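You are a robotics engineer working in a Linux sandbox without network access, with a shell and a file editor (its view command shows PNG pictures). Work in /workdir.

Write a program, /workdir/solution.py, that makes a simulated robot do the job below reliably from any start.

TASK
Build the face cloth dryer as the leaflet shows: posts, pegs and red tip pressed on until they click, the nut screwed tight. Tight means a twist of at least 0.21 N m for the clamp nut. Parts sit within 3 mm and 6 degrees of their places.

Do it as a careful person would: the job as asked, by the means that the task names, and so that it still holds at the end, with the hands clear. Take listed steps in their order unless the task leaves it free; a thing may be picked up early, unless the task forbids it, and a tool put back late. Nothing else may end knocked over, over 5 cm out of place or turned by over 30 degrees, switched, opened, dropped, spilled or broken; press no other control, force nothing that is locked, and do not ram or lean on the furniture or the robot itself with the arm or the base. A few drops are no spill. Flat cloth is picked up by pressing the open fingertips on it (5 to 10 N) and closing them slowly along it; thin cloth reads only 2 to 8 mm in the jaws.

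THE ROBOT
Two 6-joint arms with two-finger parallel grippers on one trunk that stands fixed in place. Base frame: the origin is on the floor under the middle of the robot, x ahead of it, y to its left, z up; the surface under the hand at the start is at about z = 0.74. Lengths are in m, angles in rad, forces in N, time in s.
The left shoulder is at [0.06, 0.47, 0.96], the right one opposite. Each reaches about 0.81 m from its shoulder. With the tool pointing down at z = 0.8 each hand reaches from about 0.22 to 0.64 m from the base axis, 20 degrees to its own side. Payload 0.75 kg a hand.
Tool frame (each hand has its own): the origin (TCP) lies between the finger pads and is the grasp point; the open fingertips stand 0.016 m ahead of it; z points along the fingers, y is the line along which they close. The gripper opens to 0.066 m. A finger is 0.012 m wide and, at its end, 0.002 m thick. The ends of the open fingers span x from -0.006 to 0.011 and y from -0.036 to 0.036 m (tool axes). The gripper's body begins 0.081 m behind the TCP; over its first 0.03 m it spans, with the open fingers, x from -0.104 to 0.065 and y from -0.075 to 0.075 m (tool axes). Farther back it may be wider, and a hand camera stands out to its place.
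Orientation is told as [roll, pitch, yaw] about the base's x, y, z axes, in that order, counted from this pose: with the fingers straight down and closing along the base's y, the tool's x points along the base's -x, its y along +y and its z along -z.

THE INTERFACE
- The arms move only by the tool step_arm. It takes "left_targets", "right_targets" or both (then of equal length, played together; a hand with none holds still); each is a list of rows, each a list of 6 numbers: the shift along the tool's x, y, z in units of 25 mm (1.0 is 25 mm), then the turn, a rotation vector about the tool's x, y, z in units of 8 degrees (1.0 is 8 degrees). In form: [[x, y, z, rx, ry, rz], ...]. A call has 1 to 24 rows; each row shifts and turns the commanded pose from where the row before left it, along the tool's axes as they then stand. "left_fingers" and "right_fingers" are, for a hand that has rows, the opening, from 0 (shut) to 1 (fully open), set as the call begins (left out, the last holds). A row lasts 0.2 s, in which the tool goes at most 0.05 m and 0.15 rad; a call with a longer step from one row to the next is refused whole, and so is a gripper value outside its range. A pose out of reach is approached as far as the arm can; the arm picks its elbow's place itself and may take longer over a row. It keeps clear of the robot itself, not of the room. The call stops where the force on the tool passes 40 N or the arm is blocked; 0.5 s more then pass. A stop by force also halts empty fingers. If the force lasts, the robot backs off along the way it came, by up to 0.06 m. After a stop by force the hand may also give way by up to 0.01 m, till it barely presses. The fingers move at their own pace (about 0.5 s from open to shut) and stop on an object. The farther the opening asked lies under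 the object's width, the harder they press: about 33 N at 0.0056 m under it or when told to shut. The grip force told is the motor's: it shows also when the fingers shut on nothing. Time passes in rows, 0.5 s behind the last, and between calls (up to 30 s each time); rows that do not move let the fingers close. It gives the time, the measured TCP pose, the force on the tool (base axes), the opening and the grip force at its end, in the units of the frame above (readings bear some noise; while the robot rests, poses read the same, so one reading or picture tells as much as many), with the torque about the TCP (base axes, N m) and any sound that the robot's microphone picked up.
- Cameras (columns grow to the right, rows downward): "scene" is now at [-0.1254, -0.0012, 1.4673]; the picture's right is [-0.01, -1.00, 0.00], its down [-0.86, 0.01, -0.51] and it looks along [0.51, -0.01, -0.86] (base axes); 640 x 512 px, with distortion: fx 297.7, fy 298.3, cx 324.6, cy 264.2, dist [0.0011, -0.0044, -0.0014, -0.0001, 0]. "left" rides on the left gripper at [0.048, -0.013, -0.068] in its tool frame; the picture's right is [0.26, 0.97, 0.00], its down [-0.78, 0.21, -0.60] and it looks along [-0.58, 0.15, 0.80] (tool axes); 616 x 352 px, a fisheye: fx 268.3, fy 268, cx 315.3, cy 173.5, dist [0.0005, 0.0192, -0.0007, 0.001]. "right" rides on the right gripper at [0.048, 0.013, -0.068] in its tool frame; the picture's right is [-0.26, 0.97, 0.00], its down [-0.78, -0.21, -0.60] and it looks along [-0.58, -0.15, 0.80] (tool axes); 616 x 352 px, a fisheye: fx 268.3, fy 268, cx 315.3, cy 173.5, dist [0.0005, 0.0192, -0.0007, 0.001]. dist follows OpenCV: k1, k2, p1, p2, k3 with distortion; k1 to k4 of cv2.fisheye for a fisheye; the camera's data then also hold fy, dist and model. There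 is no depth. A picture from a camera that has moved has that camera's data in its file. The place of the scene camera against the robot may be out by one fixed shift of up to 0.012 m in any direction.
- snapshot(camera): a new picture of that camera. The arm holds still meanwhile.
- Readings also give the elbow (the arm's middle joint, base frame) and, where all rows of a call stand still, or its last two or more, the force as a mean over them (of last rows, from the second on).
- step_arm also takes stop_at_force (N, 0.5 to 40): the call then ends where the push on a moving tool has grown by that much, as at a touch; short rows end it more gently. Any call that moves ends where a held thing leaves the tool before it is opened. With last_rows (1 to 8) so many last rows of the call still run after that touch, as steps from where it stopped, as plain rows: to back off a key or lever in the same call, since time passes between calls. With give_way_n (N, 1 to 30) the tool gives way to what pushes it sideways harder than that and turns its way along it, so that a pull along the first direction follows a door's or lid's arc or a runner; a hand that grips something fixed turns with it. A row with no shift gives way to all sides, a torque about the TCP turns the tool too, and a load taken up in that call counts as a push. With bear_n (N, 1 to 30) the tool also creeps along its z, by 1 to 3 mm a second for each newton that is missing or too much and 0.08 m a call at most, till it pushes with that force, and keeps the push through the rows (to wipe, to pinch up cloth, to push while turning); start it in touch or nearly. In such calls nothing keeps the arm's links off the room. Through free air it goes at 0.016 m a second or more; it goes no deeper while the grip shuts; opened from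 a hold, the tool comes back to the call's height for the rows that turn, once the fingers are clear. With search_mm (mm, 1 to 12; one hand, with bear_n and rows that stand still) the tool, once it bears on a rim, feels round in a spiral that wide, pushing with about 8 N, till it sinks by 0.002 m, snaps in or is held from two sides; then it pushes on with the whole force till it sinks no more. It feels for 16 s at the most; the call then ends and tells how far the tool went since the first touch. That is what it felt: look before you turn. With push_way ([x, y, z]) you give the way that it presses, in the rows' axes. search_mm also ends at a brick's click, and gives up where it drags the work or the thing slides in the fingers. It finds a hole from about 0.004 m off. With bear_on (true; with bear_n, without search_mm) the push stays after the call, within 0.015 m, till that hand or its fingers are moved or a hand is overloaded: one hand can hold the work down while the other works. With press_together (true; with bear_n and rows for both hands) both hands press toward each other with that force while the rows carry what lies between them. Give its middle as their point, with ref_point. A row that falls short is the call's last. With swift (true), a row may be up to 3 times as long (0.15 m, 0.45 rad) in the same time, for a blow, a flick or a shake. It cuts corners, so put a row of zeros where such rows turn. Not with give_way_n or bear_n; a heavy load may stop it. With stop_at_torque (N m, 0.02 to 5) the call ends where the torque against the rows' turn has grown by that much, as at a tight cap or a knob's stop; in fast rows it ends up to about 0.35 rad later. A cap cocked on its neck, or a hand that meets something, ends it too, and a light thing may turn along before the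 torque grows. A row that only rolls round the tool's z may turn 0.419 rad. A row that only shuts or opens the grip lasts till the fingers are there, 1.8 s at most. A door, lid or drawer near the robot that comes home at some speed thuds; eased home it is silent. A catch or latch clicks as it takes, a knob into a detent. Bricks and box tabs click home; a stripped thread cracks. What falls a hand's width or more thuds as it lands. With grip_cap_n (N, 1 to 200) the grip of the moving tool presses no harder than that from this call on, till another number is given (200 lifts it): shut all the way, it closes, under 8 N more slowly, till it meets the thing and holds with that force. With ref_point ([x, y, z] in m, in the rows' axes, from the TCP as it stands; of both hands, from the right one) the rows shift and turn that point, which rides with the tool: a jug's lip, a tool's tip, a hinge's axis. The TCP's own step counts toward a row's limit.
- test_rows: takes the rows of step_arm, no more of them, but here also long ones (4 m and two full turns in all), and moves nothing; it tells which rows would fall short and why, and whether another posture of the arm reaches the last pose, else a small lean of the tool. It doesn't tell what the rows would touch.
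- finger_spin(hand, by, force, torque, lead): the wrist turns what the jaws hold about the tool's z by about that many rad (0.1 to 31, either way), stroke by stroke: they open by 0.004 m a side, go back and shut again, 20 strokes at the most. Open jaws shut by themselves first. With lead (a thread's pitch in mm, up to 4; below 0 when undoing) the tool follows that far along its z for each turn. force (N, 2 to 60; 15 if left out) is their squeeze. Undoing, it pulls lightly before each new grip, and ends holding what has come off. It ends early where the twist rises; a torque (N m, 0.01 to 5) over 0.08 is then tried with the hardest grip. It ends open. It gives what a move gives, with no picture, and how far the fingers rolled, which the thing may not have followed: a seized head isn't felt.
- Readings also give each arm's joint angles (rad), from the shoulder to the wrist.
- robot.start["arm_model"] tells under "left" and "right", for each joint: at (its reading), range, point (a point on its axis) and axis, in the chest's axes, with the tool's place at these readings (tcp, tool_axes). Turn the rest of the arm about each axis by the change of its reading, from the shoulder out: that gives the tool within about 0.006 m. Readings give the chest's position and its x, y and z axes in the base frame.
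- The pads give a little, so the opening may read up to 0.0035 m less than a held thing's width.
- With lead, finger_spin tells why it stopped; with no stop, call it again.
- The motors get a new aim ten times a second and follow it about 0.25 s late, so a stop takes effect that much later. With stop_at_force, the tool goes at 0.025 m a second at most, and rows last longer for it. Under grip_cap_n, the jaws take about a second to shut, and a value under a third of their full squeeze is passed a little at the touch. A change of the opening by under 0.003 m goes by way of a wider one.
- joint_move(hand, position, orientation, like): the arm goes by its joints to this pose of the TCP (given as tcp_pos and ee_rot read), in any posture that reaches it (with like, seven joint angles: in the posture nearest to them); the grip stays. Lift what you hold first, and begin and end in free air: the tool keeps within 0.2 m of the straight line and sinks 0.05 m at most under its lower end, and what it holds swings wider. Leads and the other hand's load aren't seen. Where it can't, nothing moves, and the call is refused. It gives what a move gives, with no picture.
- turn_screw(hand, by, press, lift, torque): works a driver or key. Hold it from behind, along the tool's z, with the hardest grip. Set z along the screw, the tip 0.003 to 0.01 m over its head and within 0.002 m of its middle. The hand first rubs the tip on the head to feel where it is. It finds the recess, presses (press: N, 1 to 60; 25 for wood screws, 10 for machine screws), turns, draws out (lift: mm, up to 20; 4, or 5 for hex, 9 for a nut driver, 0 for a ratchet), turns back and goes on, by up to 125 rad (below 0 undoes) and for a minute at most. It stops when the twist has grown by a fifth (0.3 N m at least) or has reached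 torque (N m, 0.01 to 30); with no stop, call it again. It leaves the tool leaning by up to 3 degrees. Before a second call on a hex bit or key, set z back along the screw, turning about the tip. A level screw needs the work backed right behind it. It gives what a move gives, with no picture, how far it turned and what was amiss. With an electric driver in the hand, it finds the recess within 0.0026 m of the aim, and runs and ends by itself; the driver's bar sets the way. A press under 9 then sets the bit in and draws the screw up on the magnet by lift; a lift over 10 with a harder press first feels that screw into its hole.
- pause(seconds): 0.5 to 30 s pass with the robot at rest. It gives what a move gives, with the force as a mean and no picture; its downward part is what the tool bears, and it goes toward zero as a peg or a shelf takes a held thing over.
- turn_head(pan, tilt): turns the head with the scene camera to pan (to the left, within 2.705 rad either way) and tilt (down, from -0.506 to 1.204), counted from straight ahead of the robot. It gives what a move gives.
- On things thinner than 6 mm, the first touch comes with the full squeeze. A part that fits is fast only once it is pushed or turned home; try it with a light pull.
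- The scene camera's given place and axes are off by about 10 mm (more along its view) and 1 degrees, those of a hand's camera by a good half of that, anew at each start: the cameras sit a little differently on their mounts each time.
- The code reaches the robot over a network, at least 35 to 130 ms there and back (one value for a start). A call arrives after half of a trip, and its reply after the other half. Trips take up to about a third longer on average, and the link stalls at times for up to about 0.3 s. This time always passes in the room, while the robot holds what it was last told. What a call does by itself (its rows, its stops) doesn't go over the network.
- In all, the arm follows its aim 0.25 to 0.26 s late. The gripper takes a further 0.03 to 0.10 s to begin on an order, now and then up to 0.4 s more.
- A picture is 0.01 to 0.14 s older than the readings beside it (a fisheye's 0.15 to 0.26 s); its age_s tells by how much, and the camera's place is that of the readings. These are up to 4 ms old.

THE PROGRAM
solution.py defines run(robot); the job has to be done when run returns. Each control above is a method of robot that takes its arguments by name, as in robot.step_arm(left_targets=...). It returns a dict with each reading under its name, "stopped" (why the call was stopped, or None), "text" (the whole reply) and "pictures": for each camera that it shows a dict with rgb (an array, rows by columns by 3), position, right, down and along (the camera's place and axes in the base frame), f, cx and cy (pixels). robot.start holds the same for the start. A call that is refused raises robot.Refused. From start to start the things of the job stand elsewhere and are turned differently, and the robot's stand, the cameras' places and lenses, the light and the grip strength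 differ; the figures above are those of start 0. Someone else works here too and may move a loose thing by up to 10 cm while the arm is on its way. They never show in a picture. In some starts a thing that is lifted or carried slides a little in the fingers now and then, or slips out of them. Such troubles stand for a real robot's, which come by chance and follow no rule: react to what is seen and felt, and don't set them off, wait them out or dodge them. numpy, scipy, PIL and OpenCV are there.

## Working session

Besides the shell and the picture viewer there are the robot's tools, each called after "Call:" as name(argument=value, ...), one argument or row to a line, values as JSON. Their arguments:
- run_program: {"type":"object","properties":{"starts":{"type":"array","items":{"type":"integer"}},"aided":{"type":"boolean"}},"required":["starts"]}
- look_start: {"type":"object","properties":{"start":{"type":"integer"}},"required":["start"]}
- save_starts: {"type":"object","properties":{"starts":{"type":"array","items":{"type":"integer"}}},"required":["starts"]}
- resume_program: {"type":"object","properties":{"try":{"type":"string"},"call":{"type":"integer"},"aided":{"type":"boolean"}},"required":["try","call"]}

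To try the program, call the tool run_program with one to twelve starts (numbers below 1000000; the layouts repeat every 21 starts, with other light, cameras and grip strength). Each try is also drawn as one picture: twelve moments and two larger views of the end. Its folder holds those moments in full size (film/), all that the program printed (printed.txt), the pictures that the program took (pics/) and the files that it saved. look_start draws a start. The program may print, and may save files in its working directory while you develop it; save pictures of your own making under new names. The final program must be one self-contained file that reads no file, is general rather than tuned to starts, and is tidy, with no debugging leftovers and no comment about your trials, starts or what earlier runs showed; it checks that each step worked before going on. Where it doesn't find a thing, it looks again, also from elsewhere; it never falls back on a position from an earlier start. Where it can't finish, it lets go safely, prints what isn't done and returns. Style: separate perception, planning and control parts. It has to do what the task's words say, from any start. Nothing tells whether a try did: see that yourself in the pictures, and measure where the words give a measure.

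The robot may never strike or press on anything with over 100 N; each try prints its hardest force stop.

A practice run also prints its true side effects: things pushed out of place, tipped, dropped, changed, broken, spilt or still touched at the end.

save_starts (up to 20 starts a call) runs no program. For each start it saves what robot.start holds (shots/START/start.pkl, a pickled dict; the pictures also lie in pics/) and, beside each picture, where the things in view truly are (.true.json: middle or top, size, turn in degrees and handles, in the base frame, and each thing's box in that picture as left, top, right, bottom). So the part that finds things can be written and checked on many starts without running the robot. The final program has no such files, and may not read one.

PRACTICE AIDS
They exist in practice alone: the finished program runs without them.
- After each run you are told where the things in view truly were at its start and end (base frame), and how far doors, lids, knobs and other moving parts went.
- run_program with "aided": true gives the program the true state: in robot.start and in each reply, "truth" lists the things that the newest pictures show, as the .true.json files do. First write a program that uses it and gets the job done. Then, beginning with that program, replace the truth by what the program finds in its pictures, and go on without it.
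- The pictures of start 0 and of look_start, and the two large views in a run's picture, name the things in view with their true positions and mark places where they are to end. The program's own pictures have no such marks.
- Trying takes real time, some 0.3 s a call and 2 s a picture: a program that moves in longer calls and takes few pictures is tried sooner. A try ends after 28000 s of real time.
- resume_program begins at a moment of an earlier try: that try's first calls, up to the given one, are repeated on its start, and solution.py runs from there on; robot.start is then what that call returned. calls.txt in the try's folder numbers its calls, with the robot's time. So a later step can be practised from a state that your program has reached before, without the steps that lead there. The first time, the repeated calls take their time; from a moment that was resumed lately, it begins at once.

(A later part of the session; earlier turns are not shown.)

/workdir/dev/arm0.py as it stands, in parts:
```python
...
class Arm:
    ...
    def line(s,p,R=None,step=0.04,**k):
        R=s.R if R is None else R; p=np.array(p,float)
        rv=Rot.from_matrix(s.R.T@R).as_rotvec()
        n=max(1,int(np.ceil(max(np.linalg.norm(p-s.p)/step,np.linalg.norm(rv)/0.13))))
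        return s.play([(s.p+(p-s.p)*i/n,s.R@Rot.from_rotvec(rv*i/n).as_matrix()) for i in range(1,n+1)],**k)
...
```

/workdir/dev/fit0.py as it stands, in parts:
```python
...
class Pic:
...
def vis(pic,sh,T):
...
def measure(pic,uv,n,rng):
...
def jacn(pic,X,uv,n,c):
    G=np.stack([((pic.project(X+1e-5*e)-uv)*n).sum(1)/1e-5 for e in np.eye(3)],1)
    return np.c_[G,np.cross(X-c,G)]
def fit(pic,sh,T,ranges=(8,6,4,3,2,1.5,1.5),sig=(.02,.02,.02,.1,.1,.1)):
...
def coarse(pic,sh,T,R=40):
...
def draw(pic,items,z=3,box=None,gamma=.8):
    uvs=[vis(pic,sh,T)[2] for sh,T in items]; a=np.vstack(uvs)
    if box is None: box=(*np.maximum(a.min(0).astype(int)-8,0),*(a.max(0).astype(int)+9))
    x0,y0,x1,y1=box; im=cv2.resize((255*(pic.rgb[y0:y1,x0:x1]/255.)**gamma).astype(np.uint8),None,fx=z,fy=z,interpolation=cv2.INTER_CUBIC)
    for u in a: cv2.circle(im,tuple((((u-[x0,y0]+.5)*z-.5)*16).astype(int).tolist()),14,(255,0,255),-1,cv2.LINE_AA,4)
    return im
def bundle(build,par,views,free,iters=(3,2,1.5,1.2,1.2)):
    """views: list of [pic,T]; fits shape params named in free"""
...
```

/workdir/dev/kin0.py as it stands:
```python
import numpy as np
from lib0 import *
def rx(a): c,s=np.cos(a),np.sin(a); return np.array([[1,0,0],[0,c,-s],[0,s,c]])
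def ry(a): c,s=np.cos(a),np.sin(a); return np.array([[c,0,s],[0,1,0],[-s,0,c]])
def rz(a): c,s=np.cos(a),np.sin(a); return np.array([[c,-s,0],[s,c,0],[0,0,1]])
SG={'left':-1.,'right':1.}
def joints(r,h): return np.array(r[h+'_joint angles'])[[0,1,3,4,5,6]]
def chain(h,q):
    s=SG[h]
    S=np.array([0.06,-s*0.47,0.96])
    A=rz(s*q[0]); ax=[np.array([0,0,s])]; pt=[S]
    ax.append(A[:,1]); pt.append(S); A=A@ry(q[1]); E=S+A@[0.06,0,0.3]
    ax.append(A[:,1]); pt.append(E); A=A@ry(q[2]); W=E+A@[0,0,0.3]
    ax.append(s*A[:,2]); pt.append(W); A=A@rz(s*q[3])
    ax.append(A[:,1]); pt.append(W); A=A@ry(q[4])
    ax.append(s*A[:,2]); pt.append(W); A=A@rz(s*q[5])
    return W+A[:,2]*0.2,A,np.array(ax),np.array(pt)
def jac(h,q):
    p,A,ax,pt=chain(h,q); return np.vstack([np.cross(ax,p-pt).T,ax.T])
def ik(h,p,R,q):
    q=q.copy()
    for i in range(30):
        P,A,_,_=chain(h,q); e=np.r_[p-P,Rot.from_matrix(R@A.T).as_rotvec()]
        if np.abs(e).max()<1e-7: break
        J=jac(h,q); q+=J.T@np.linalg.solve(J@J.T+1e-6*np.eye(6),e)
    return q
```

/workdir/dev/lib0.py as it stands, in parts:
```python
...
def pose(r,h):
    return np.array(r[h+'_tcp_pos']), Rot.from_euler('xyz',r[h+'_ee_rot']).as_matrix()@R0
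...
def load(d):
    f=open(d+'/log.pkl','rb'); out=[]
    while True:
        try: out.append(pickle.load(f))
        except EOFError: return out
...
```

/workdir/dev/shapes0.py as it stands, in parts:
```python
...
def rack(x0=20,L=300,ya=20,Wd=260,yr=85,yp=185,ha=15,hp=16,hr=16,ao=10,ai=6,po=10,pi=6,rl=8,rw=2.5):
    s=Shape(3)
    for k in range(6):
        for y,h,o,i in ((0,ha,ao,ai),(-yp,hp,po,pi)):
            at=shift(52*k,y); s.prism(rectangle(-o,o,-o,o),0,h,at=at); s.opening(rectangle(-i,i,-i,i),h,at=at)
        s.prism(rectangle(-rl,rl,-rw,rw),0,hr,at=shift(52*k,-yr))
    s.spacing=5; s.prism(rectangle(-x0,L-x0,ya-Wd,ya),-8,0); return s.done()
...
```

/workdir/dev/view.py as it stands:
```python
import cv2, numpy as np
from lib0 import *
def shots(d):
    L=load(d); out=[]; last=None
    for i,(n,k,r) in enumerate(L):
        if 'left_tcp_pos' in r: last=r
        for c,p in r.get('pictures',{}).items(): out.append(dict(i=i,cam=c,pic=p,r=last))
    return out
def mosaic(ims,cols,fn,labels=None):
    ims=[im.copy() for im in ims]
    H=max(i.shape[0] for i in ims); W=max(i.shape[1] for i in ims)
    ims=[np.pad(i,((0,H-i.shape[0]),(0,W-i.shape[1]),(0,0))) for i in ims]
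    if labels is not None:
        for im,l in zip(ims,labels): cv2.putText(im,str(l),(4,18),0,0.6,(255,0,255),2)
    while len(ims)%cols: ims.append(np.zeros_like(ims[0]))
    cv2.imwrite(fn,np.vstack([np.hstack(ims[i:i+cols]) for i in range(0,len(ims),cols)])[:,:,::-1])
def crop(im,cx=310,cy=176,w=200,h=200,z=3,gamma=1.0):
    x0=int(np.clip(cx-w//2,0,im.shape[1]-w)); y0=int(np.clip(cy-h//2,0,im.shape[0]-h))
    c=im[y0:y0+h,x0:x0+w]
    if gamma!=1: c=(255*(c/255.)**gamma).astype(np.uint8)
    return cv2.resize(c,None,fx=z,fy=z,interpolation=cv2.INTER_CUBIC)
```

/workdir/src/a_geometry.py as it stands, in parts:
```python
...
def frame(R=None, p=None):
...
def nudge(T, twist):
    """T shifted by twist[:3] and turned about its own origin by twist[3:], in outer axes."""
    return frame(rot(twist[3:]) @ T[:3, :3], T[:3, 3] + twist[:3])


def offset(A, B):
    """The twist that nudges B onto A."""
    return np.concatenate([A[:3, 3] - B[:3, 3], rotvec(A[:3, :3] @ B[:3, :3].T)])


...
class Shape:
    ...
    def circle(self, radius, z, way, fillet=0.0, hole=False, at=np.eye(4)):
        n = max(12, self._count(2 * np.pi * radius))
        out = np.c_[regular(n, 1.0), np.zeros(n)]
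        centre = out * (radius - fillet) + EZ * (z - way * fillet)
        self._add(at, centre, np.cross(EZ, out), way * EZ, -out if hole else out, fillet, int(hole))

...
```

```bash
cd /workdir/dev && cat > t5.py <<'EOF'
from arm0 import *
import cv2
img=np.full((900,1800,3),255,np.uint8)
for si,st in enumerate((0,21,42)):
    L=load('../runs/008_start%d'%st); h='right'
    p,R=pose(L[0][2],h); D=[]
    for i,(n,k,r) in enumerate(L):
        if h+'_targets' in k:
            for row in k[h+'_targets']:
                p=p+R@np.array(row[:3])*.025; R=R@Rot.from_rotvec(np.radians(np.array(row[3:])*8)).as_matrix()
        if h+'_targets' in k or (n=='pause'):
            q=joints(r,h); qc=ik(h,p,R,q); qm=ik(h,*pose(r,h),q)
            D.append((n,qc,qm,r[h+'_force'],r[h+'_wrist_torque'],r['time']))
    i0=[i for i,d in enumerate(D) if d[0]=='pause'][0]; q0=D[i0][1]; D=D[i0:i0+1+26*6]
    if si==0:
        print(q0)
        for d in D[26:54]: print(d[0][:5],((d[1]-q0)*1000).round(1),((d[2]-q0)*1000).round(1),d[3],d[4],d[5])
    for j in range(6):
        seg=D[26*j:26*j+27]; o=np.array([150+300*j,150+300*si])
        pts=np.array([[(d[1]-q0)[j],-(d[2]-q0)[j]] for d in seg])*2500+o
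        cv2.line(img,tuple((o+[-120,120]).tolist()),tuple((o+[120,-120]).tolist()),(200,200,200)); cv2.line(img,tuple((o+[-120,0]).tolist()),tuple((o+[120,0]).tolist()),(200,200,200));cv2.line(img,tuple((o+[0,-120]).tolist()),tuple((o+[0,120]).tolist()),(200,200,200))
        cv2.polylines(img,[pts.astype(np.int32)],False,(255,0,0),1,cv2.LINE_AA)
        for d,u in zip(seg,pts): cv2.circle(img,tuple(u.astype(int).tolist()),2,(0,0,255) if d[0]=='pause' else (0,0,0),-1)
cv2.imwrite('../v/a.png',img)
EOF
python t5.py
```

```text
[ 0.3444  0.3031  1.8678  0.0007  0.8707 -0.0061]
pause [ 0. -0. -0. -0. -0.  0.] [-6.4  6.8 -4.2  9.3  5.5 -8.3] [-0.8, -0.5, -2.6] [0.03, -0.21, 0.06] 37.8
step_ [ 0. 10. -0. -0.  0.  0.] [-4.2  6.1 -2.3  8.9  0.3 -3.9] [-0.1, -0.1, 0.3] [0.1, -0.14, -0.05] 38.8
step_ [ 0. 20.  0.  0. -0.  0.] [-2.4  9.9 -1.2  6.6  0.3 -5.7] [-2.6, -1.1, 2.3] [0.08, -0.16, -0.04] 39.7
step_ [ 0. 30.  0.  0.  0.  0.] [-2.1 22.8 -2.3  7.9  4.6 -8.2] [-5.0, -1.5, 2.5] [0.06, -0.14, -0.03] 40.5
step_ [ 0. 40. -0.  0.  0.  0.] [-2.4 33.4 -0.9  6.4  4.6 -5.5] [-5.8, -2.5, 2.0] [0.08, -0.16, 0.01] 41.4
pause [ 0. 40. -0.  0.  0.  0.] [-2.2 33.7 -1.4  6.3  4.8 -5.3] [-4.8, -1.5, 1.4] [0.03, -0.14, -0.01] 42.5
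step_ [ 0. 36. -0.  0.  0.  0.] [-2.2 33.5 -1.5  6.3  5.1 -5.3] [-2.4, -0.5, 0.9] [-0.15, 0.11, 0.04] 43.5
step_ [-0. 32. -0.  0.  0.  0.] [-2.2 33.7 -1.9  6.3  7.3 -5.2] [-6.9, -2.5, -1.2] [0.03, -0.24, 0.04] 44.4
step_ [ 0. 28. -0. -0. -0.  0.] [-2.1 33.8 -2.6  6.3  7.8 -5.1] [-3.2, -0.2, -1.1] [0.02, 0.13, -0.03] 45.2
step_ [ 0. 24.  0. -0. -0.  0.] [-2.2 33.9 -3.6  6.3  8.7 -5.2] [-3.5, -1.2, -1.9] [0.04, -0.11, 0.02] 46.0
step_ [ 0. 20.  0. -0. -0.  0.] [-1.4 34.3 -5.2  8.7  4.9 -4. ] [5.0, 2.5, -2.4] [-0.14, 0.17, 0.02] 46.9
step_ [ 0. 10.  0. -0. -0.  0.] [-1.4 32.9 -4.9 11.5  7.1 -7.7] [2.1, 1.9, -5.5] [-0.07, -0.04, 0.09] 47.8
step_ [ 0. -0.  0. -0. -0.  0.] [-1.5 19.2 -4.4 10.4  1.3 -7.2] [7.1, 2.8, -3.9] [0.0, 0.19, -0.03] 48.6
pause [ 0. -0.  0. -0. -0.  0.] [-1.5 18.8 -4.6 10.4  1.9 -7.2] [6.8, 2.8, -2.9] [0.0, 0.21, -0.02] 49.8
step_ [  0. -10.   0.  -0.  -0.   0.] [-1.9 14.9 -5.4  8.9  4.6 -4.6] [4.4, 1.2, -5.0] [0.01, 0.16, -0.03] 50.8
step_ [  0. -20.   0.  -0.  -0.   0.] [-2.   0.8 -4.4  6.4  2.6 -3.1] [6.5, 2.3, -3.9] [-0.01, 0.13, -0.04] 51.6
step_ [  0. -30.   0.  -0.  -0.   0.] [-1.7 -8.5 -3.6  6.6  0.1 -3.9] [6.8, 2.2, -1.9] [-0.08, 0.23, 0.03] 52.5
step_ [  0. -40.   0.  -0.  -0.   0.] [ -1.7 -20.4  -4.7   6.7  -0.8  -4. ] [8.4, 3.7, -3.1] [-0.11, 0.18, 0.03] 53.3
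pause [  0. -40.   0.   0.  -0.   0.] [ -1.6 -20.8  -4.4   6.7  -0.7  -3.9] [8.8, 3.7, -2.6] [-0.1, 0.16, 0.01] 54.5
step_ [  0. -36.   0.   0.  -0.   0.] [ -1.5 -21.1  -4.    6.6  -0.8  -3.8] [3.6, 1.1, -3.2] [0.09, -0.11, -0.05] 55.5
step_ [  0. -32.   0.  -0.   0.   0.] [ -1.6 -21.1  -3.8   6.5   0.9  -2.7] [0.7, 0.1, -1.9] [0.03, -0.22, 0.02] 56.4
step_ [  0. -28.  -0.  -0.   0.   0.] [ -1.5 -21.6  -3.5   6.5   1.1  -2.6] [4.2, 1.5, -1.1] [-0.08, 0.04, 0.03] 57.3
step_ [  0. -24.  -0.   0.   0.   0.] [ -1.5 -21.6  -3.5   6.5   1.1  -2.6] [1.2, 0.6, 0.8] [-0.08, 0.02, 0.05] 58.1
step_ [  0. -20.  -0.   0.   0.   0.] [ -2.1 -20.8  -4.7   9.2   0.5  -5. ] [-0.4, 0.5, 0.7] [-0.01, -0.08, 0.03] 59.0
step_ [  0. -10.   0.  -0.   0.   0.] [ -2.6 -14.9  -3.5  11.9  -1.5  -7.3] [-2.5, -0.1, 1.6] [0.02, -0.24, 0.01] 59.9
step_ [ 0.  0.  0. -0. -0.  0.] [-2.4 -7.7 -3.6 11.8 -0.6 -7. ] [0.3, 0.5, 3.6] [-0.03, 0.11, -0.01] 60.7
pause [ 0.  0.  0. -0.  0.  0.] [-2.5 -7.8 -2.3 11.8 -1.8 -7.1] [0.9, 0.7, 3.5] [0.01, 0.1, 0.01] 61.9
step_ [ 0.  0. 10. -0.  0.  0.] [-1.7 -4.6  3.7 11.6 -0.1 -6.2] [2.1, 0.4, 2.9] [-0.08, 0.22, -0.02] 62.9
```

View /workdir/v/a.png

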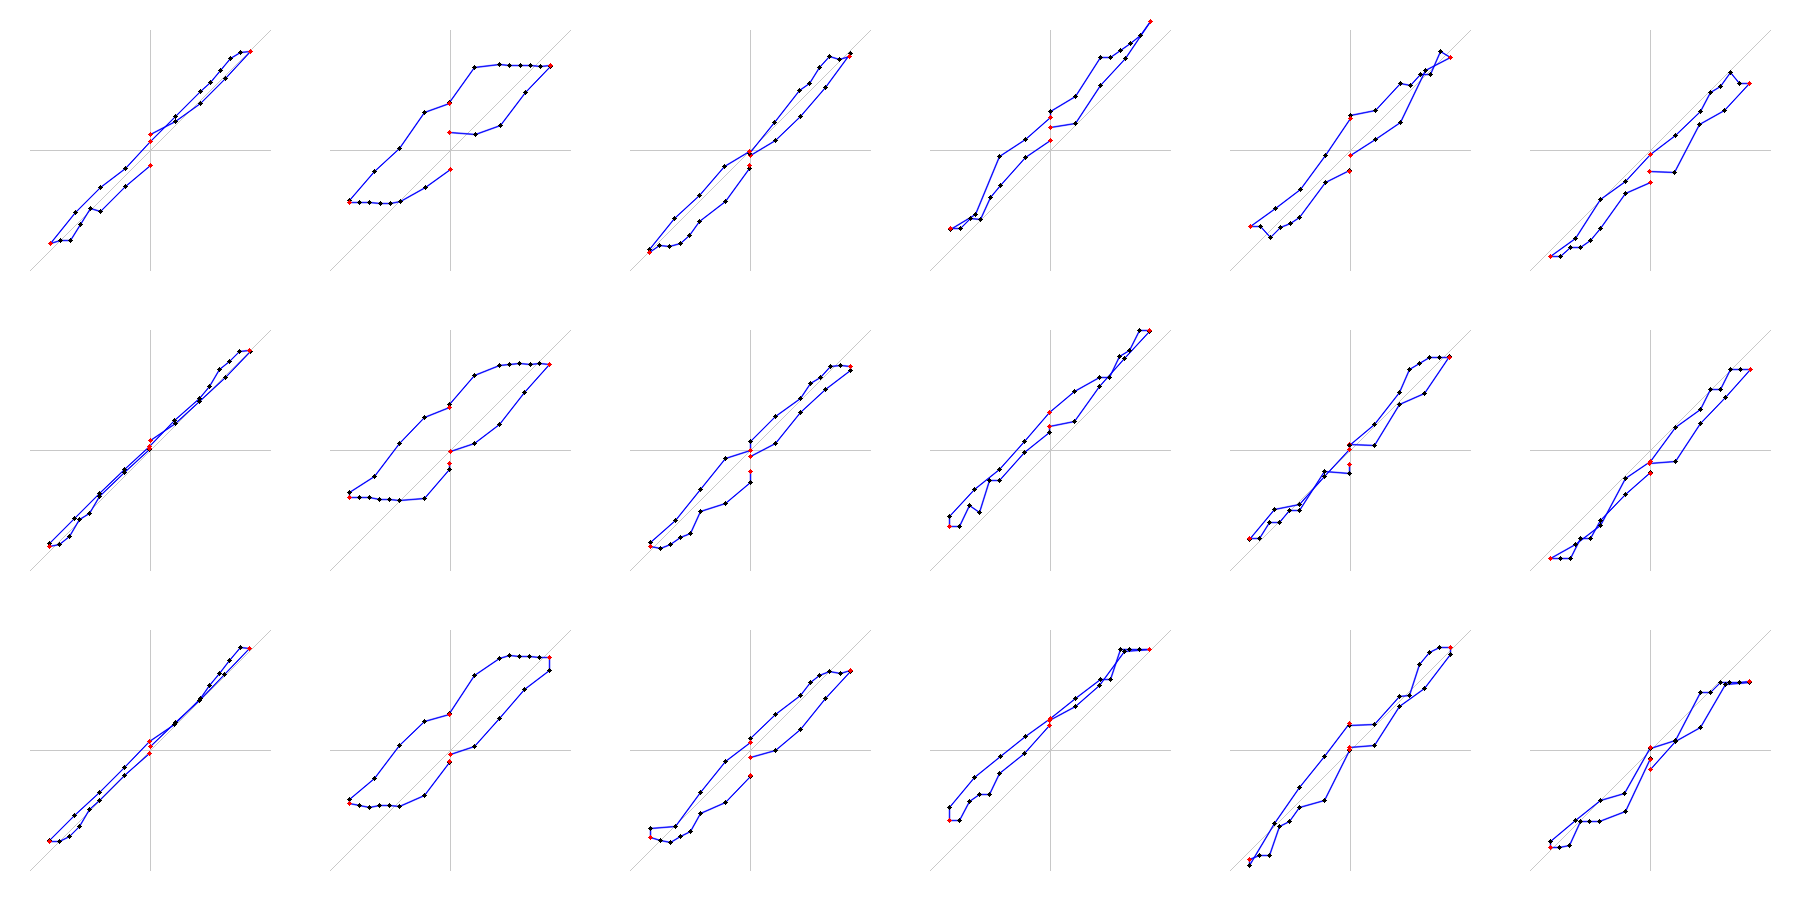

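```bash
cd /workdir/dev && cat > t6.py <<'EOF'
from fit0 import *
import sys,pickle
from arm0 import ik,joints
st=int(sys.argv[1])
S=[s for s in shots('../runs/008_start%d'%st)[4:] if s['cam']=='right']; P=[Pic(s['pic']) for s in S]
for p in P:
    dark=(cv2.blur(p.rgb.max(2),(3,3))<0.42*np.percentile(p.rgb.max(2),75)).astype(np.uint8); dark=cv2.morphologyEx(dark,cv2.MORPH_OPEN,np.ones((11,11),np.uint8)); p.dark=dark
m=np.mean([p.dark for p in P],0)>.6
m=cv2.dilate(m.astype(np.uint8),np.ones((9,9),np.uint8))==0
for p in P: p.mask=m
par=dict(x0=29,L=317,ya=24,Wd=268,yr=85,yp=186,ha=15,hp=15,hr=15,ao=9.85,ai=5.6,po=9.85,pi=5.6,rl=7.8,rw=2.8)
sh=rack(**par); T=frame(p=(.393,-.26,.748))
V=[];Q=[]
def tryit(i,roll):
    p,R=pose(S[i]['r'],'right'); C=frame(R,p)@frame(rz(roll*DEG))@inv(frame(R,p))@P[i].T
    return fit(P[i],sh,coarse(P[i],sh,inv(C)@T,R=16),ranges=(6,6,4,4,3,2,1.5,1.5),sig=(.02,)*3+(.1,)*3)
r0=max(range(-8,9,2),key=lambda r:tryit(0,r)[1]+tryit(25,r)[1]+tryit(30,r)[1]); print('roll',r0)
for i in range(len(S)):
    T2,q=max((tryit(i,r) for r in ([r0] if i<19 else (r0-2,r0,r0+2))),key=lambda a:a[1]); V.append([P[i],T2]); Q.append(q)
print(np.round(Q,2))
par=bundle(rack,par,V,list(par),iters=(2,1.5,1.2)); sh=rack(**par)
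out=[]
for s,(p,T2) in zip(S,V):
    T2,q=fit(p,sh,T2,ranges=(1.5,1.2),sig=(.02,)*3+(.1,)*3)
    idx,X,uv,n,ol=vis(p,sh,T2); off,w=measure(p,uv,n,1.2); J=jacn(p,X,uv,n,np.zeros(3)); w=w/(1+(off/.4)**2)
    out.append(dict(r={k:v for k,v in s['r'].items() if k!='pictures'},cam=p.T,rack=T2,q=q,H=J.T@(J*w[:,None])))
pickle.dump(out,open('cal%d.pkl'%st,'wb'))
mosaic([draw(V[i][0],[(sh,V[i][1])],z=1,box=(0,0,616,352)) for i in (0,20,25,30,35,40)],3,'../v/a.png')
EOF
for s in 0 21; do python t6.py $s & done; wait; python t6.py 42
```

```text
roll -4
[0.86 0.84 0.85 0.83 0.87 0.84 0.85 0.86 0.87 0.86 0.85 0.86 0.85 0.87 0.87 0.84 0.85 0.85 0.86 0.86 0.86 0.86 0.86 0.85 0.86 0.47 0.88 0.57 0.89 0.87 0.86 0.9  0.85 0.83 0.8  0.84 0.47 0.79 0.84
 0.88 0.85 0.84 0.79 0.83 0.86 0.88 0.58 0.47 0.85 0.84 0.84 0.82 0.87 0.79 0.8  0.87 0.83 0.84 0.82 0.34 0.85 0.84 0.83 0.85 0.89 0.78 0.76 0.47 0.88]
rack x0=29.12(0.02) L=317.10(0.03) ya=23.89(0.01) Wd=267.72(0.02) yr=84.90(0.01) yp=186.01(0.01) ha=14.64(0.02) hp=15.37(0.02) hr=14.99(0.02) ao=9.83(0.00) ai=5.66(0.01) po=9.83(0.00) pi=5.75(0.01) rl=7.80(0.01) rw=2.83(0.01) mad 0.25
roll -6
[0.79 0.79 0.79 0.75 0.79 0.77 0.8  0.79 0.79 0.79 0.79 0.81 0.78 0.8  0.79 0.8  0.79 0.78 0.8  0.79 0.79 0.8  0.79 0.8  0.79 0.79 0.8  0.5  0.84 0.79 0.77 0.82 0.72 0.72 0.71 0.73 0.78 0.72 0.78
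 0.8  0.79 0.79 0.73 0.74 0.8  0.8  0.47 0.38 0.82 0.75 0.76 0.5  0.8  0.7  0.68 0.78 0.81 0.77 0.72 0.8  0.76 0.78 0.76 0.79 0.81 0.69 0.72 0.77 0.8 ]
rack x0=29.05(0.02) L=316.52(0.03) ya=23.61(0.02) Wd=267.29(0.02) yr=84.89(0.01) yp=186.06(0.01) ha=14.17(0.02) hp=15.12(0.02) hr=14.56(0.02) ao=9.89(0.00) ai=5.48(0.01) po=9.85(0.00) pi=5.57(0.01) rl=7.79(0.01) rw=2.84(0.01) mad 0.29
roll -6
[0.28 0.21 0.26 0.24 0.29 0.21 0.23 0.22 0.29 0.22 0.25 0.23 0.26 0.24 0.25 0.28 0.29 0.2  0.29 0.23 0.28 0.25 0.22 0.27 0.28 0.36 0.24 0.34 0.3  0.29 0.22 0.27 0.23 0.65 0.29 0.35 0.28 0.25 0.24
 0.31 0.24 0.26 0.23 0.25 0.22 0.3  0.34 0.3  0.42 0.26 0.23 0.28 0.28 0.28 0.57 0.24 0.32 0.25 0.24 0.36 0.25 0.25 0.24 0.25 0.28 0.31 0.26 0.77 0.27]
rack x0=29.13(0.04) L=317.89(0.06) ya=24.05(0.02) Wd=268.67(0.04) yr=84.86(0.02) yp=185.88(0.02) ha=14.65(0.02) hp=15.75(0.03) hr=15.07(0.04) ao=10.16(0.01) ai=5.55(0.01) po=9.94(0.01) pi=5.51(0.01) rl=7.46(0.01) rw=2.81(0.01) mad 0.47
```

View /workdir/v/a.png

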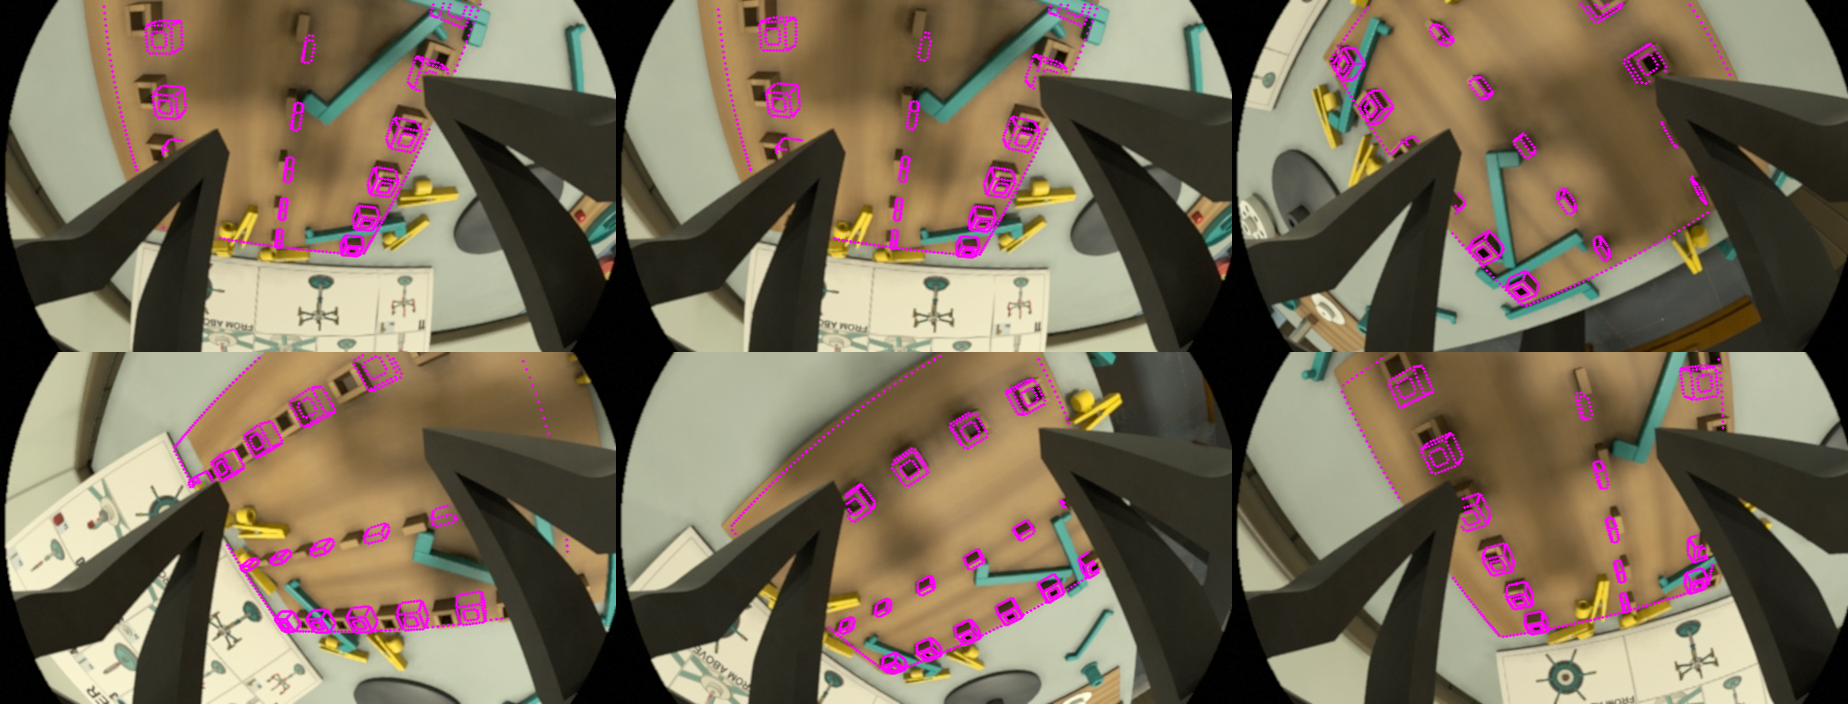

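```bash
cd /workdir/dev && cat > t7.py <<'EOF'
from fit0 import *
import pickle
from arm0 import ik,joints,chain,jac
from scipy.optimize import least_squares
for st in (0,21):
    D=[d for d in pickle.load(open('cal%d.pkl'%st,'rb'))]
    for d in D:
        d['qr']=joints(d['r'],'right'); p,R=pose(d['r'],'right'); d['T']=frame(R,p); d['qm']=ik('right',p,R,d['qr'])
        d['mount']=inv(d['T'])@d['cam']
    M=D[0]['mount']; print('mount spread',np.std([offset(d['mount'],M) for d in D],0)*1000, M[:3,3])
    # relative motion in the hysteresis part
    ref=D[1]
    Tr=ref['T']@M@ref['rack']
    for d in D[:20]:
        Tv=Tr@inv(d['rack'])@inv(M); qv=ik('right',Tv[:3,3],Tv[:3,:3],d['qm'])
        Tc=d['cam']@inv(M)
        print(((d['qm']-ref['qm'])*1000).round(1),((qv-ref['qm'])*1000).round(1),(offset(Tv,d['T'])*1000).round(1),(offset(Tv,Tc)*1000).round(1))
EOF
python t7.py
```

```text
mount spread [0.9565 0.8125 0.312  0.9923 1.2373 0.5856] [ 0.0488  0.0118 -0.0676]
[-33.3   0.3  -2.7  -0.8  10.4   6.2] [-35.5  -3.    2.8   3.3   7.8   1.4] [-1.  -0.7 -0.   2.9  0.6  0.3] [-1.  -0.7 -0.   2.9  0.6  0.3]
[0. 0. 0. 0. 0. 0.] [0. 0. 0. 0. 0. 0.] [ 0.  0.  0. -0.  0.  0.] [ 0.4 -0.8 -0.2 -0.2 -0.6 -0.6]
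[-36.1  -0.7  -0.2   0.3  12.9  -3.2] [-37.2  -4.8   6.6   4.2   8.5  -6.9] [-1.2 -0.3 -0.   3.3 -0.7  0.3] [-1.1 -0.7 -0.2  3.   0.2  0.1]
[-76.7  -1.   -1.5   0.3  11.6  -3.8] [-77.   -9.1  13.2   4.4   2.7  -6.3] [-2.9 -0.4 -0.4  3.6 -1.2 -0.1] [-2.3 -1.  -0.4  3.8  0.2  0. ]
[-45.8  -1.4  -1.3   3.2  11.8  -7.8] [-46.6  -6.8   7.3   6.7   7.  -11.2] [-1.7 -0.4  0.   2.9 -0.6  0.6] [-1.6 -0.8 -0.5  3.1  0.4 -0.2]
[-41.7  25.5   1.4   0.2  11.1  -4.8] [-42.8  22.8   5.6   7.7   9.7 -11.6] [-1.1  0.3  0.1  5.3  1.8  1.3] [-1.  -0.2 -0.1  5.4  1.5  0.4]
[-41.   10.6  -1.7   4.3   8.1  -6.7] [-42.4   6.7   4.5  10.4   4.9 -12.2] [-1.3 -0.1  0.1  4.6  0.6  0.5] [-1.2 -0.4 -0.3  3.9  0.5  0.2]
[-41.  -29.   -1.6   0.5   5.6  -3.3] [-41.9 -34.2   8.1   0.5   0.1  -4.3] [-1.7 -1.  -0.4  0.2 -1.   0.1] [-1.6 -1.5 -0.5 -0.2 -0.4  0. ]
[-41.9 -16.    0.6   5.7   4.4  -6.5] [-41.8 -20.5   8.7   5.3   0.9  -6.3] [-1.7 -0.6 -0.2 -0.3 -0.1  0. ] [-1.2 -1.  -0.   1.5 -0.4  0. ]
[-40.8 -11.   40.4   5.3   3.7  -5.2] [-40.  -13.9  45.3  11.3   1.5  -8.8] [-1.4  0.8 -0.   4.4  1.3  0.8] [-1.2  0.5 -0.   5.5  1.3  0.5]
[-40.9  -8.7   2.3   2.8   9.4  -3.7] [-42.3 -13.1   9.8   6.8   6.   -7.9] [-1.5 -0.5 -0.1  2.9  0.6  0.5] [-1.4 -0.9 -0.1  3.  -0.2  0.3]
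[-38.1  -5.5 -38.1   2.8  10.6  -2.8] [-41.5 -12.5 -27.5   2.5   5.2  -5.7] [-1.5 -2.1  0.2 -0.  -1.9 -0.5] [-1.3 -2.5 -0.  -0.7 -0.5 -0.1]
[-37.8  -5.9  -3.2   3.    5.1  -4.7] [-39.7 -10.    3.9   4.7   1.6  -7.2] [-1.2 -1.  -0.1  1.3 -0.1 -0.4] [-1.2 -0.9 -0.3  1.5 -0.   0.3]
[-39.6  -5.2  -2.5  45.2   5.5  -5.8] [-41.1  -9.9   4.9  48.3  -0.7  -9.7] [-0.8 -0.5  0.1  3.1 -2.8  0.2] [-0.4 -1.  -0.   3.5 -3.1  0.6]
[-39.4  -3.8  -2.6   7.    8.5  -8.9] [-40.5  -9.6   7.2   9.3   2.1 -11.6] [-1.6 -0.7 -0.1  2.3 -1.7  0.2] [-1.2 -1.  -0.4  2.4 -0.4  0.3]
[-39.   -4.8  -1.  -37.6   5.4   1.3] [-39.9  -9.3   8.  -35.4   2.4  -0.5] [-2.1 -0.8 -0.5  1.   2.  -0.1] [-2.1 -1.  -0.3  0.8  2.7 -0.1]
[-37.3  -5.4   3.3  -2.4   4.2  -0.7] [-38.4  -8.9   9.    0.5   1.8  -4.2] [-1.2 -0.5 -0.   1.9  0.6  0.7] [-1.1 -0.8 -0.2  1.9  1.1  0.2]
[-37.9  -5.1   1.9   5.2  43.3  -8.9] [-38.8  -8.5   7.6  12.6  40.2 -14.7] [-1.3  0.4 -0.   5.6  1.1  0.6] [-1.1 -0.2  0.1  6.3  1.3  0.2]
[-37.9  -4.6  -4.3   2.6  18.9  -2.4] [-39.2  -9.1   3.4   5.4  14.3  -6. ] [-1.3 -0.6 -0.1  2.4 -0.7  0.6] [-1.  -0.6 -0.2  3.3  0.3  0.2]
[-38.2  -4.5  -4.3   0.8 -24.2  -3.8] [-39.8  -9.7   4.9   1.  -28.9  -6. ] [-1.6 -1.3 -0.2  0.1 -0.7  0.4] [-1.5 -1.8 -0.4 -0.4 -0.3  0.2]
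mount spread [0.5781 0.5347 0.2259 1.1009 1.0857 0.604 ] [ 0.0465  0.0129 -0.0672]
[-36.1  -4.    5.7   2.2   0.2   1.4] [-35.9  -5.7  10.    4.4  -1.4  -1.4] [-1.2  0.  -0.4  1.1  1.4  1.7] [-1.2  0.  -0.4  1.1  1.4  1.7]
[0. 0. 0. 0. 0. 0.] [0. 0. 0. 0. 0. 0.] [ 0.  0. -0.  0. -0. -0.] [-0.2  0.4 -0.1 -1.2 -0.1  0.9]
[-38.5   3.1  -3.4   0.7   1.3  -5.9] [-39.5   1.    1.2   4.6   0.6 -10.2] [-1.3 -0.3 -0.3  2.   2.6  1.1] [-1.3  0.3 -0.7  1.2  1.7  1.5]
[-78.2   3.4  -5.1   1.    2.7  -8.8] [-79.6  -0.8   5.9   6.5  -2.5 -13.8] [-2.6 -0.5 -1.1  3.4  2.7  0.5] [-2.7 -0.1 -1.3  2.8  2.9  1.5]
[-39.4   4.5  -4.7  -0.1  -0.8   0.7] [-40.7   1.9   0.3   4.1  -1.5  -4.4] [-1.4 -0.4 -0.2  2.2  2.6  1.4] [-1.3 -0.3 -0.7  0.9  1.9  1.3]
[-39.7  39.4  -5.5   2.8   1.1  -4.5] [-40.2  37.4  -1.7  10.    0.1 -10.3] [-1.2  0.5 -0.1  4.8  2.5  1. ] [-1.2  0.7 -0.3  3.9  2.6  2.5]
[-39.5  22.   -6.2   3.6  -2.7 -10.7] [-40.8  19.7  -1.2   8.7  -4.6 -15.9] [-1.2 -0.2 -0.3  3.3  2.   0.8] [-1.4  0.2 -0.5  2.3  2.   2.1]
[-40.4 -13.7  -6.7   3.4   4.5  -7.5] [-41.9 -16.5  -0.    5.9   0.6 -11.4] [-1.2 -0.7 -0.6  1.6  0.5  1. ] [-1.4 -0.4 -1.1  0.3  0.8  1.3]
[-40.6  -0.3  -6.6   6.3  -0.  -11.5] [-41.6  -3.5   0.1   8.5  -4.5 -14.1] [-1.2 -0.5 -0.4  1.8 -0.5  0.2] [-1.3 -0.4 -0.5  0.7  0.9  0.9]
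[-40.5   0.7  29.3   6.   -3.9 -11.4] [-39.9  -2.1  34.2  12.9  -5.1 -16. ] [-1.7  0.8 -0.1  4.6  2.5  1.2] [-1.4  1.  -0.3  4.   2.3  1.8]
[-39.9   5.6  -4.1   0.6   3.5  -5.2] [-41.5   2.5   2.1   5.4   0.3 -11.3] [-1.3 -0.4 -0.3  3.3  0.9  1.7] [-1.3 -0.1 -0.7  1.4  1.7  1.5]
[-40.8   6.2 -42.6   3.9   3.5 -10.3] [-43.8   2.4 -35.3   3.8  -0.3 -13.2] [-1.  -1.7 -0.4 -0.4 -0.4 -0. ] [-1.1 -1.6 -0.9 -1.4  1.2  0.5]
[-40.5   6.2 -12.8   3.7  -1.3  -9.8] [-42.2   3.6  -7.    6.9  -4.  -14.2] [-1.2 -0.7 -0.4  1.9  1.2  0.8] [-1.3 -0.5 -0.8  0.6  1.1  1.3]
[-40.3   7.2 -11.7  41.9   0.4  -8.3] [-41.3   4.2  -6.   44.3  -4.3 -12. ] [-0.8 -0.4 -0.2  2.1 -1.5  1.1] [-0.7 -0.1 -0.4  1.1 -0.8  1.6]
[-40.2   8.2 -10.    9.2  -0.2  -6.1] [-41.4   4.6  -2.6  12.   -3.9 -10.3] [-1.5 -0.6 -0.4  1.8  0.6  1.3] [-1.2 -0.1 -0.5  0.8  1.1  1.1]
[-40.7   7.4  -7.9 -36.4  -0.1  -8.2] [-41.8   4.7  -0.9 -34.1  -2.3 -11. ] [-1.7 -0.7 -0.7  0.9  2.5  0.4] [-2.  -0.4 -1.   0.6  3.5  1.2]
[-40.7   8.2  -8.3   3.7   0.1 -11. ] [-41.6   5.   -1.5   6.1  -3.1 -15. ] [-1.4 -0.6 -0.4  1.3  0.8  1.7] [-1.5 -0.3 -0.8  1.1  1.8  1.3]
[-41.2   7.4  -6.4   7.8  35.1  -8.8] [-41.8   5.   -1.8  14.2  34.  -14.6] [-1.4  0.3 -0.2  4.3  2.6  1.5] [-1.2  0.6 -0.5  4.8  2.5  2.4]
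[-40.5   7.5  -5.5   3.1  -2.   -5.4] [-41.8   5.   -0.6   6.7  -3.4 -10.7] [-1.2 -0.4 -0.2  2.   1.7  1.9] [-1.3 -0.2 -0.3  1.1  1.4  1.7]
[-40.5   7.7  -6.   -1.9 -37.7  -2.4] [-41.4   5.2   0.1  -2.  -39.8  -3.8] [-1.4 -0.9 -0.6 -0.8  1.3  0.6] [-1.2 -0.8 -1.  -2.3  0.8  0.7]
```

```bash
cd /workdir/dev && cat > t8.py <<'EOF'
from fit0 import *
import pickle
from arm0 import ik,joints,chain,jac
from scipy.optimize import least_squares
def grav(q):
    p,A,ax,pt=chain('right',q); S,E,W=pt[0],pt[2],pt[3]
    ms=[(0.8,(S+E)/2+(E-S)*.2,2),(0.75,(E+W)/2+(W-E)*.1,3),(0.8,W+A[:,2]*.1-A[:,0]*.01,6)]
    t=np.zeros(6)
    for m,c,n in ms: t[:n]+=np.einsum('ij,ij->i',np.cross(c-pt[:n],[0,0,-9.81*m]),ax[:n])
    return t
for st in (0,21):
    D=[d for d in pickle.load(open('cal%d.pkl'%st,'rb')) if d['q']>.69]
    for d in D:
        d['qr']=joints(d['r'],'right'); p,R=pose(d['r'],'right'); d['T']=frame(R,p); d['qm']=ik('right',p,R,d['qr'])
        d['mount']=inv(d['T'])@d['cam']
    M=nudge(D[0]['mount'],np.mean([offset(d['mount'],D[0]['mount']) for d in D],0)); print('M',M[:3,3],M[:3,0],M[:3,2])
    for d in D:
        Tc=d['cam']@inv(M); d['qc']=ik('right',Tc[:3,3],Tc[:3,:3],d['qr']); d['g']=grav(d['qc'])
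    def res(x,key,mode):
        out=[]; Mx=nudge(M,x[6:12]); Tr=nudge(frame(p=(.393,-.26,.748)),x[12:18])
        for d in D:
            q=d[key]+x[:6]
            if mode>=1: q=q+x[18:24]*d['g']
            if mode>=2: q=q+x[24:30]*np.tanh(d['g']/.05)
            if mode>=3: q=q+x[30:36]*(d[key]-[.4,.3,1.5,0,1,0])
            p,A,_,_=chain('right',q); T=frame(A,p); Tv=Tr@inv(d['rack'])@inv(Mx)
            out.append(offset(Tv,T))
        return np.array(out)
    for key,mode in (('qc',0),('qc',1),('qm',1),('qr',1),('qc',2),('qc',3)):
        f=lambda x:np.r_[(res(x,key,mode)/[.5e-3,.5e-3,.5e-3,2e-3,2e-3,2e-3]).ravel(),x/np.r_[[.1]*6,[.004]*3,[.02]*3,[.05]*2,[.0003],[.001]*2,[.1],[.05]*18]]
        s=least_squares(f,np.zeros(36),loss='soft_l1'); r=res(s.x,key,mode)
        print(st,key,mode,'rms',(r[20:].std(0)*1000).round(2),'near',(r[:19].std(0)*1000).round(2))
        if key=='qc':
            x=s.x; print('  dq deg',(x[:6]/DEG).round(2),'mount',(x[6:9]*1000).round(1),(x[9:12]/DEG).round(2),'rack',(x[12:15]*1000).round(1),(x[15:18]/DEG).round(2)); print('  flex mrad/Nm',(x[18:24]*1000).round(1),'back',(x[24:30]*1000).round(1),'scale',(x[30:36]*1000).round(1))
EOF
python t8.py
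```

```text
M [ 0.0482  0.0123 -0.0677] [-0.2556  0.9668  0.0007] [-0.5765 -0.153   0.8027]
0 qc 0 rms [0.16 0.22 0.34 1.6  0.9  0.74] near [0.11 0.11 0.15 0.43 0.32 0.21]
  dq deg [-0.15  0.13  0.11  0.14  1.02 -5.45] mount [ 1.9  3.8 -8.5] [-0.1  -0.06 -0.33] rack [-15.5   4.   -0.2] [ 0.13  0.22 -0.16]
  flex mrad/Nm [0. 0. 0. 0. 0. 0.] back [0. 0. 0. 0. 0. 0.] scale [0. 0. 0. 0. 0. 0.]
0 qc 1 rms [0.17 0.21 0.34 1.5  0.74 0.72] near [0.12 0.11 0.15 0.42 0.33 0.21]
  dq deg [-0.21  0.03  0.28  0.13  1.02 -5.44] mount [ 2.   3.8 -8.7] [-0.09 -0.06 -0.33] rack [-15.4   3.5  -0.1] [ 0.11  0.22 -0.22]
  flex mrad/Nm [-0.   0.3 -0.9 -3.7 -2.4 -5.3] back [0. 0. 0. 0. 0. 0.] scale [0. 0. 0. 0. 0. 0.]
0 qm 1 rms [0.18 0.19 0.35 1.56 0.87 0.86] near [0.13 0.17 0.1  0.65 0.71 0.36]
0 qr 1 rms [0.3  0.28 0.39 1.53 1.19 1.05] near [0.25 0.27 0.32 0.67 0.87 0.97]
0 qc 2 rms [0.17 0.21 0.34 1.47 0.73 0.76] near [0.12 0.11 0.15 0.42 0.33 0.21]
  dq deg [-0.21  0.03  0.22  0.13  1.02 -5.44] mount [ 2.   3.8 -8.7] [-0.09 -0.06 -0.33] rack [-15.3   3.6  -0.1] [ 0.12  0.21 -0.22]
  flex mrad/Nm [-0.   0.3 -0.9 -0.4 -3.9  1.4] back [ 0.   0.1  0.9 -0.6  0.3 -0.3] scale [0. 0. 0. 0. 0. 0.]
0 qc 3 rms [0.17 0.21 0.33 1.41 0.7  0.67] near [0.11 0.11 0.15 0.42 0.33 0.21]
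  dq deg [-0.28  0.42 -0.04  0.14  1.08 -5.47] mount [ 2.   3.8 -8.6] [-0.09 -0.07 -0.33] rack [-14.6   3.3  -0. ] [ 0.12  0.21 -0.27]
  flex mrad/Nm [ 0.  -0.9  0.1 -5.9  0.   0.2] back [-0.   1.8 -0.2 -0.5  0.1 -0.5] scale [-0.4  7.8  1.2 -1.7  2.3  0.5]
M [ 0.047   0.0126 -0.0674] [-0.2548  0.967  -0.0005] [-0.5773 -0.1517  0.8023]
21 qc 0 rms [0.21 0.21 0.41 2.08 0.99 0.82] near [0.1  0.13 0.15 0.57 0.29 0.23]
  dq deg [-0.41  0.25  0.08  0.13  1.01 -4.9 ] mount [ 4.1  4.3 -2.6] [ 1.25 -0.23 -0.3 ] rack [-12.6   4.2  -0.2] [ 0.28  0.23 -0.35]
  flex mrad/Nm [0. 0. 0. 0. 0. 0.] back [0. 0. 0. 0. 0. 0.] scale [0. 0. 0. 0. 0. 0.]
21 qc 1 rms [0.2  0.21 0.41 1.92 0.99 0.82] near [0.1  0.13 0.15 0.58 0.28 0.23]
  dq deg [-0.49  0.21  0.22  0.12  1.02 -4.89] mount [ 4.1  4.3 -2.7] [ 1.25 -0.24 -0.3 ] rack [-12.2   3.7  -0.1] [ 0.27  0.22 -0.43]
  flex mrad/Nm [  0.    0.2  -0.9  -3.9  -1.4 -15.8] back [0. 0. 0. 0. 0. 0.] scale [0. 0. 0. 0. 0. 0.]
21 qm 1 rms [0.22 0.22 0.34 1.89 1.14 0.95] near [0.1  0.1  0.1  0.63 0.64 0.57]
21 qr 1 rms [0.28 0.24 0.44 1.84 1.18 1.11] near [0.24 0.2  0.28 0.87 0.93 0.63]
21 qc 2 rms [0.21 0.21 0.41 1.86 0.99 0.86] near [0.11 0.13 0.15 0.59 0.29 0.22]
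  dq deg [-0.5   0.18  0.17  0.13  1.02 -4.9 ] mount [ 4.1  4.3 -2.7] [ 1.26 -0.24 -0.3 ] rack [-12.    3.6  -0.1] [ 0.28  0.21 -0.44]
  flex mrad/Nm [-0.   0.1 -1.  -0.8 -3.8  3.8] back [ 0.   0.8  0.8 -0.6  0.5 -1.2] scale [0. 0. 0. 0. 0. 0.]
21 qc 3 rms [0.2  0.22 0.4  1.72 0.93 0.81] near [0.1  0.13 0.17 0.58 0.28 0.24]
  dq deg [-0.53  0.58  0.03  0.14  1.1  -4.93] mount [ 4.1  4.3 -2.5] [ 1.26 -0.25 -0.3 ] rack [-12.2   3.3  -0.1] [ 0.27  0.26 -0.46]
  flex mrad/Nm [ 0.  -1.4 -0.1 -7.2  0.7  1.4] back [-0.   2.5  0.1 -0.3  0.3 -1.2] scale [ 1.8 10.7  1.1 -2.2  2.6  0.5]
```

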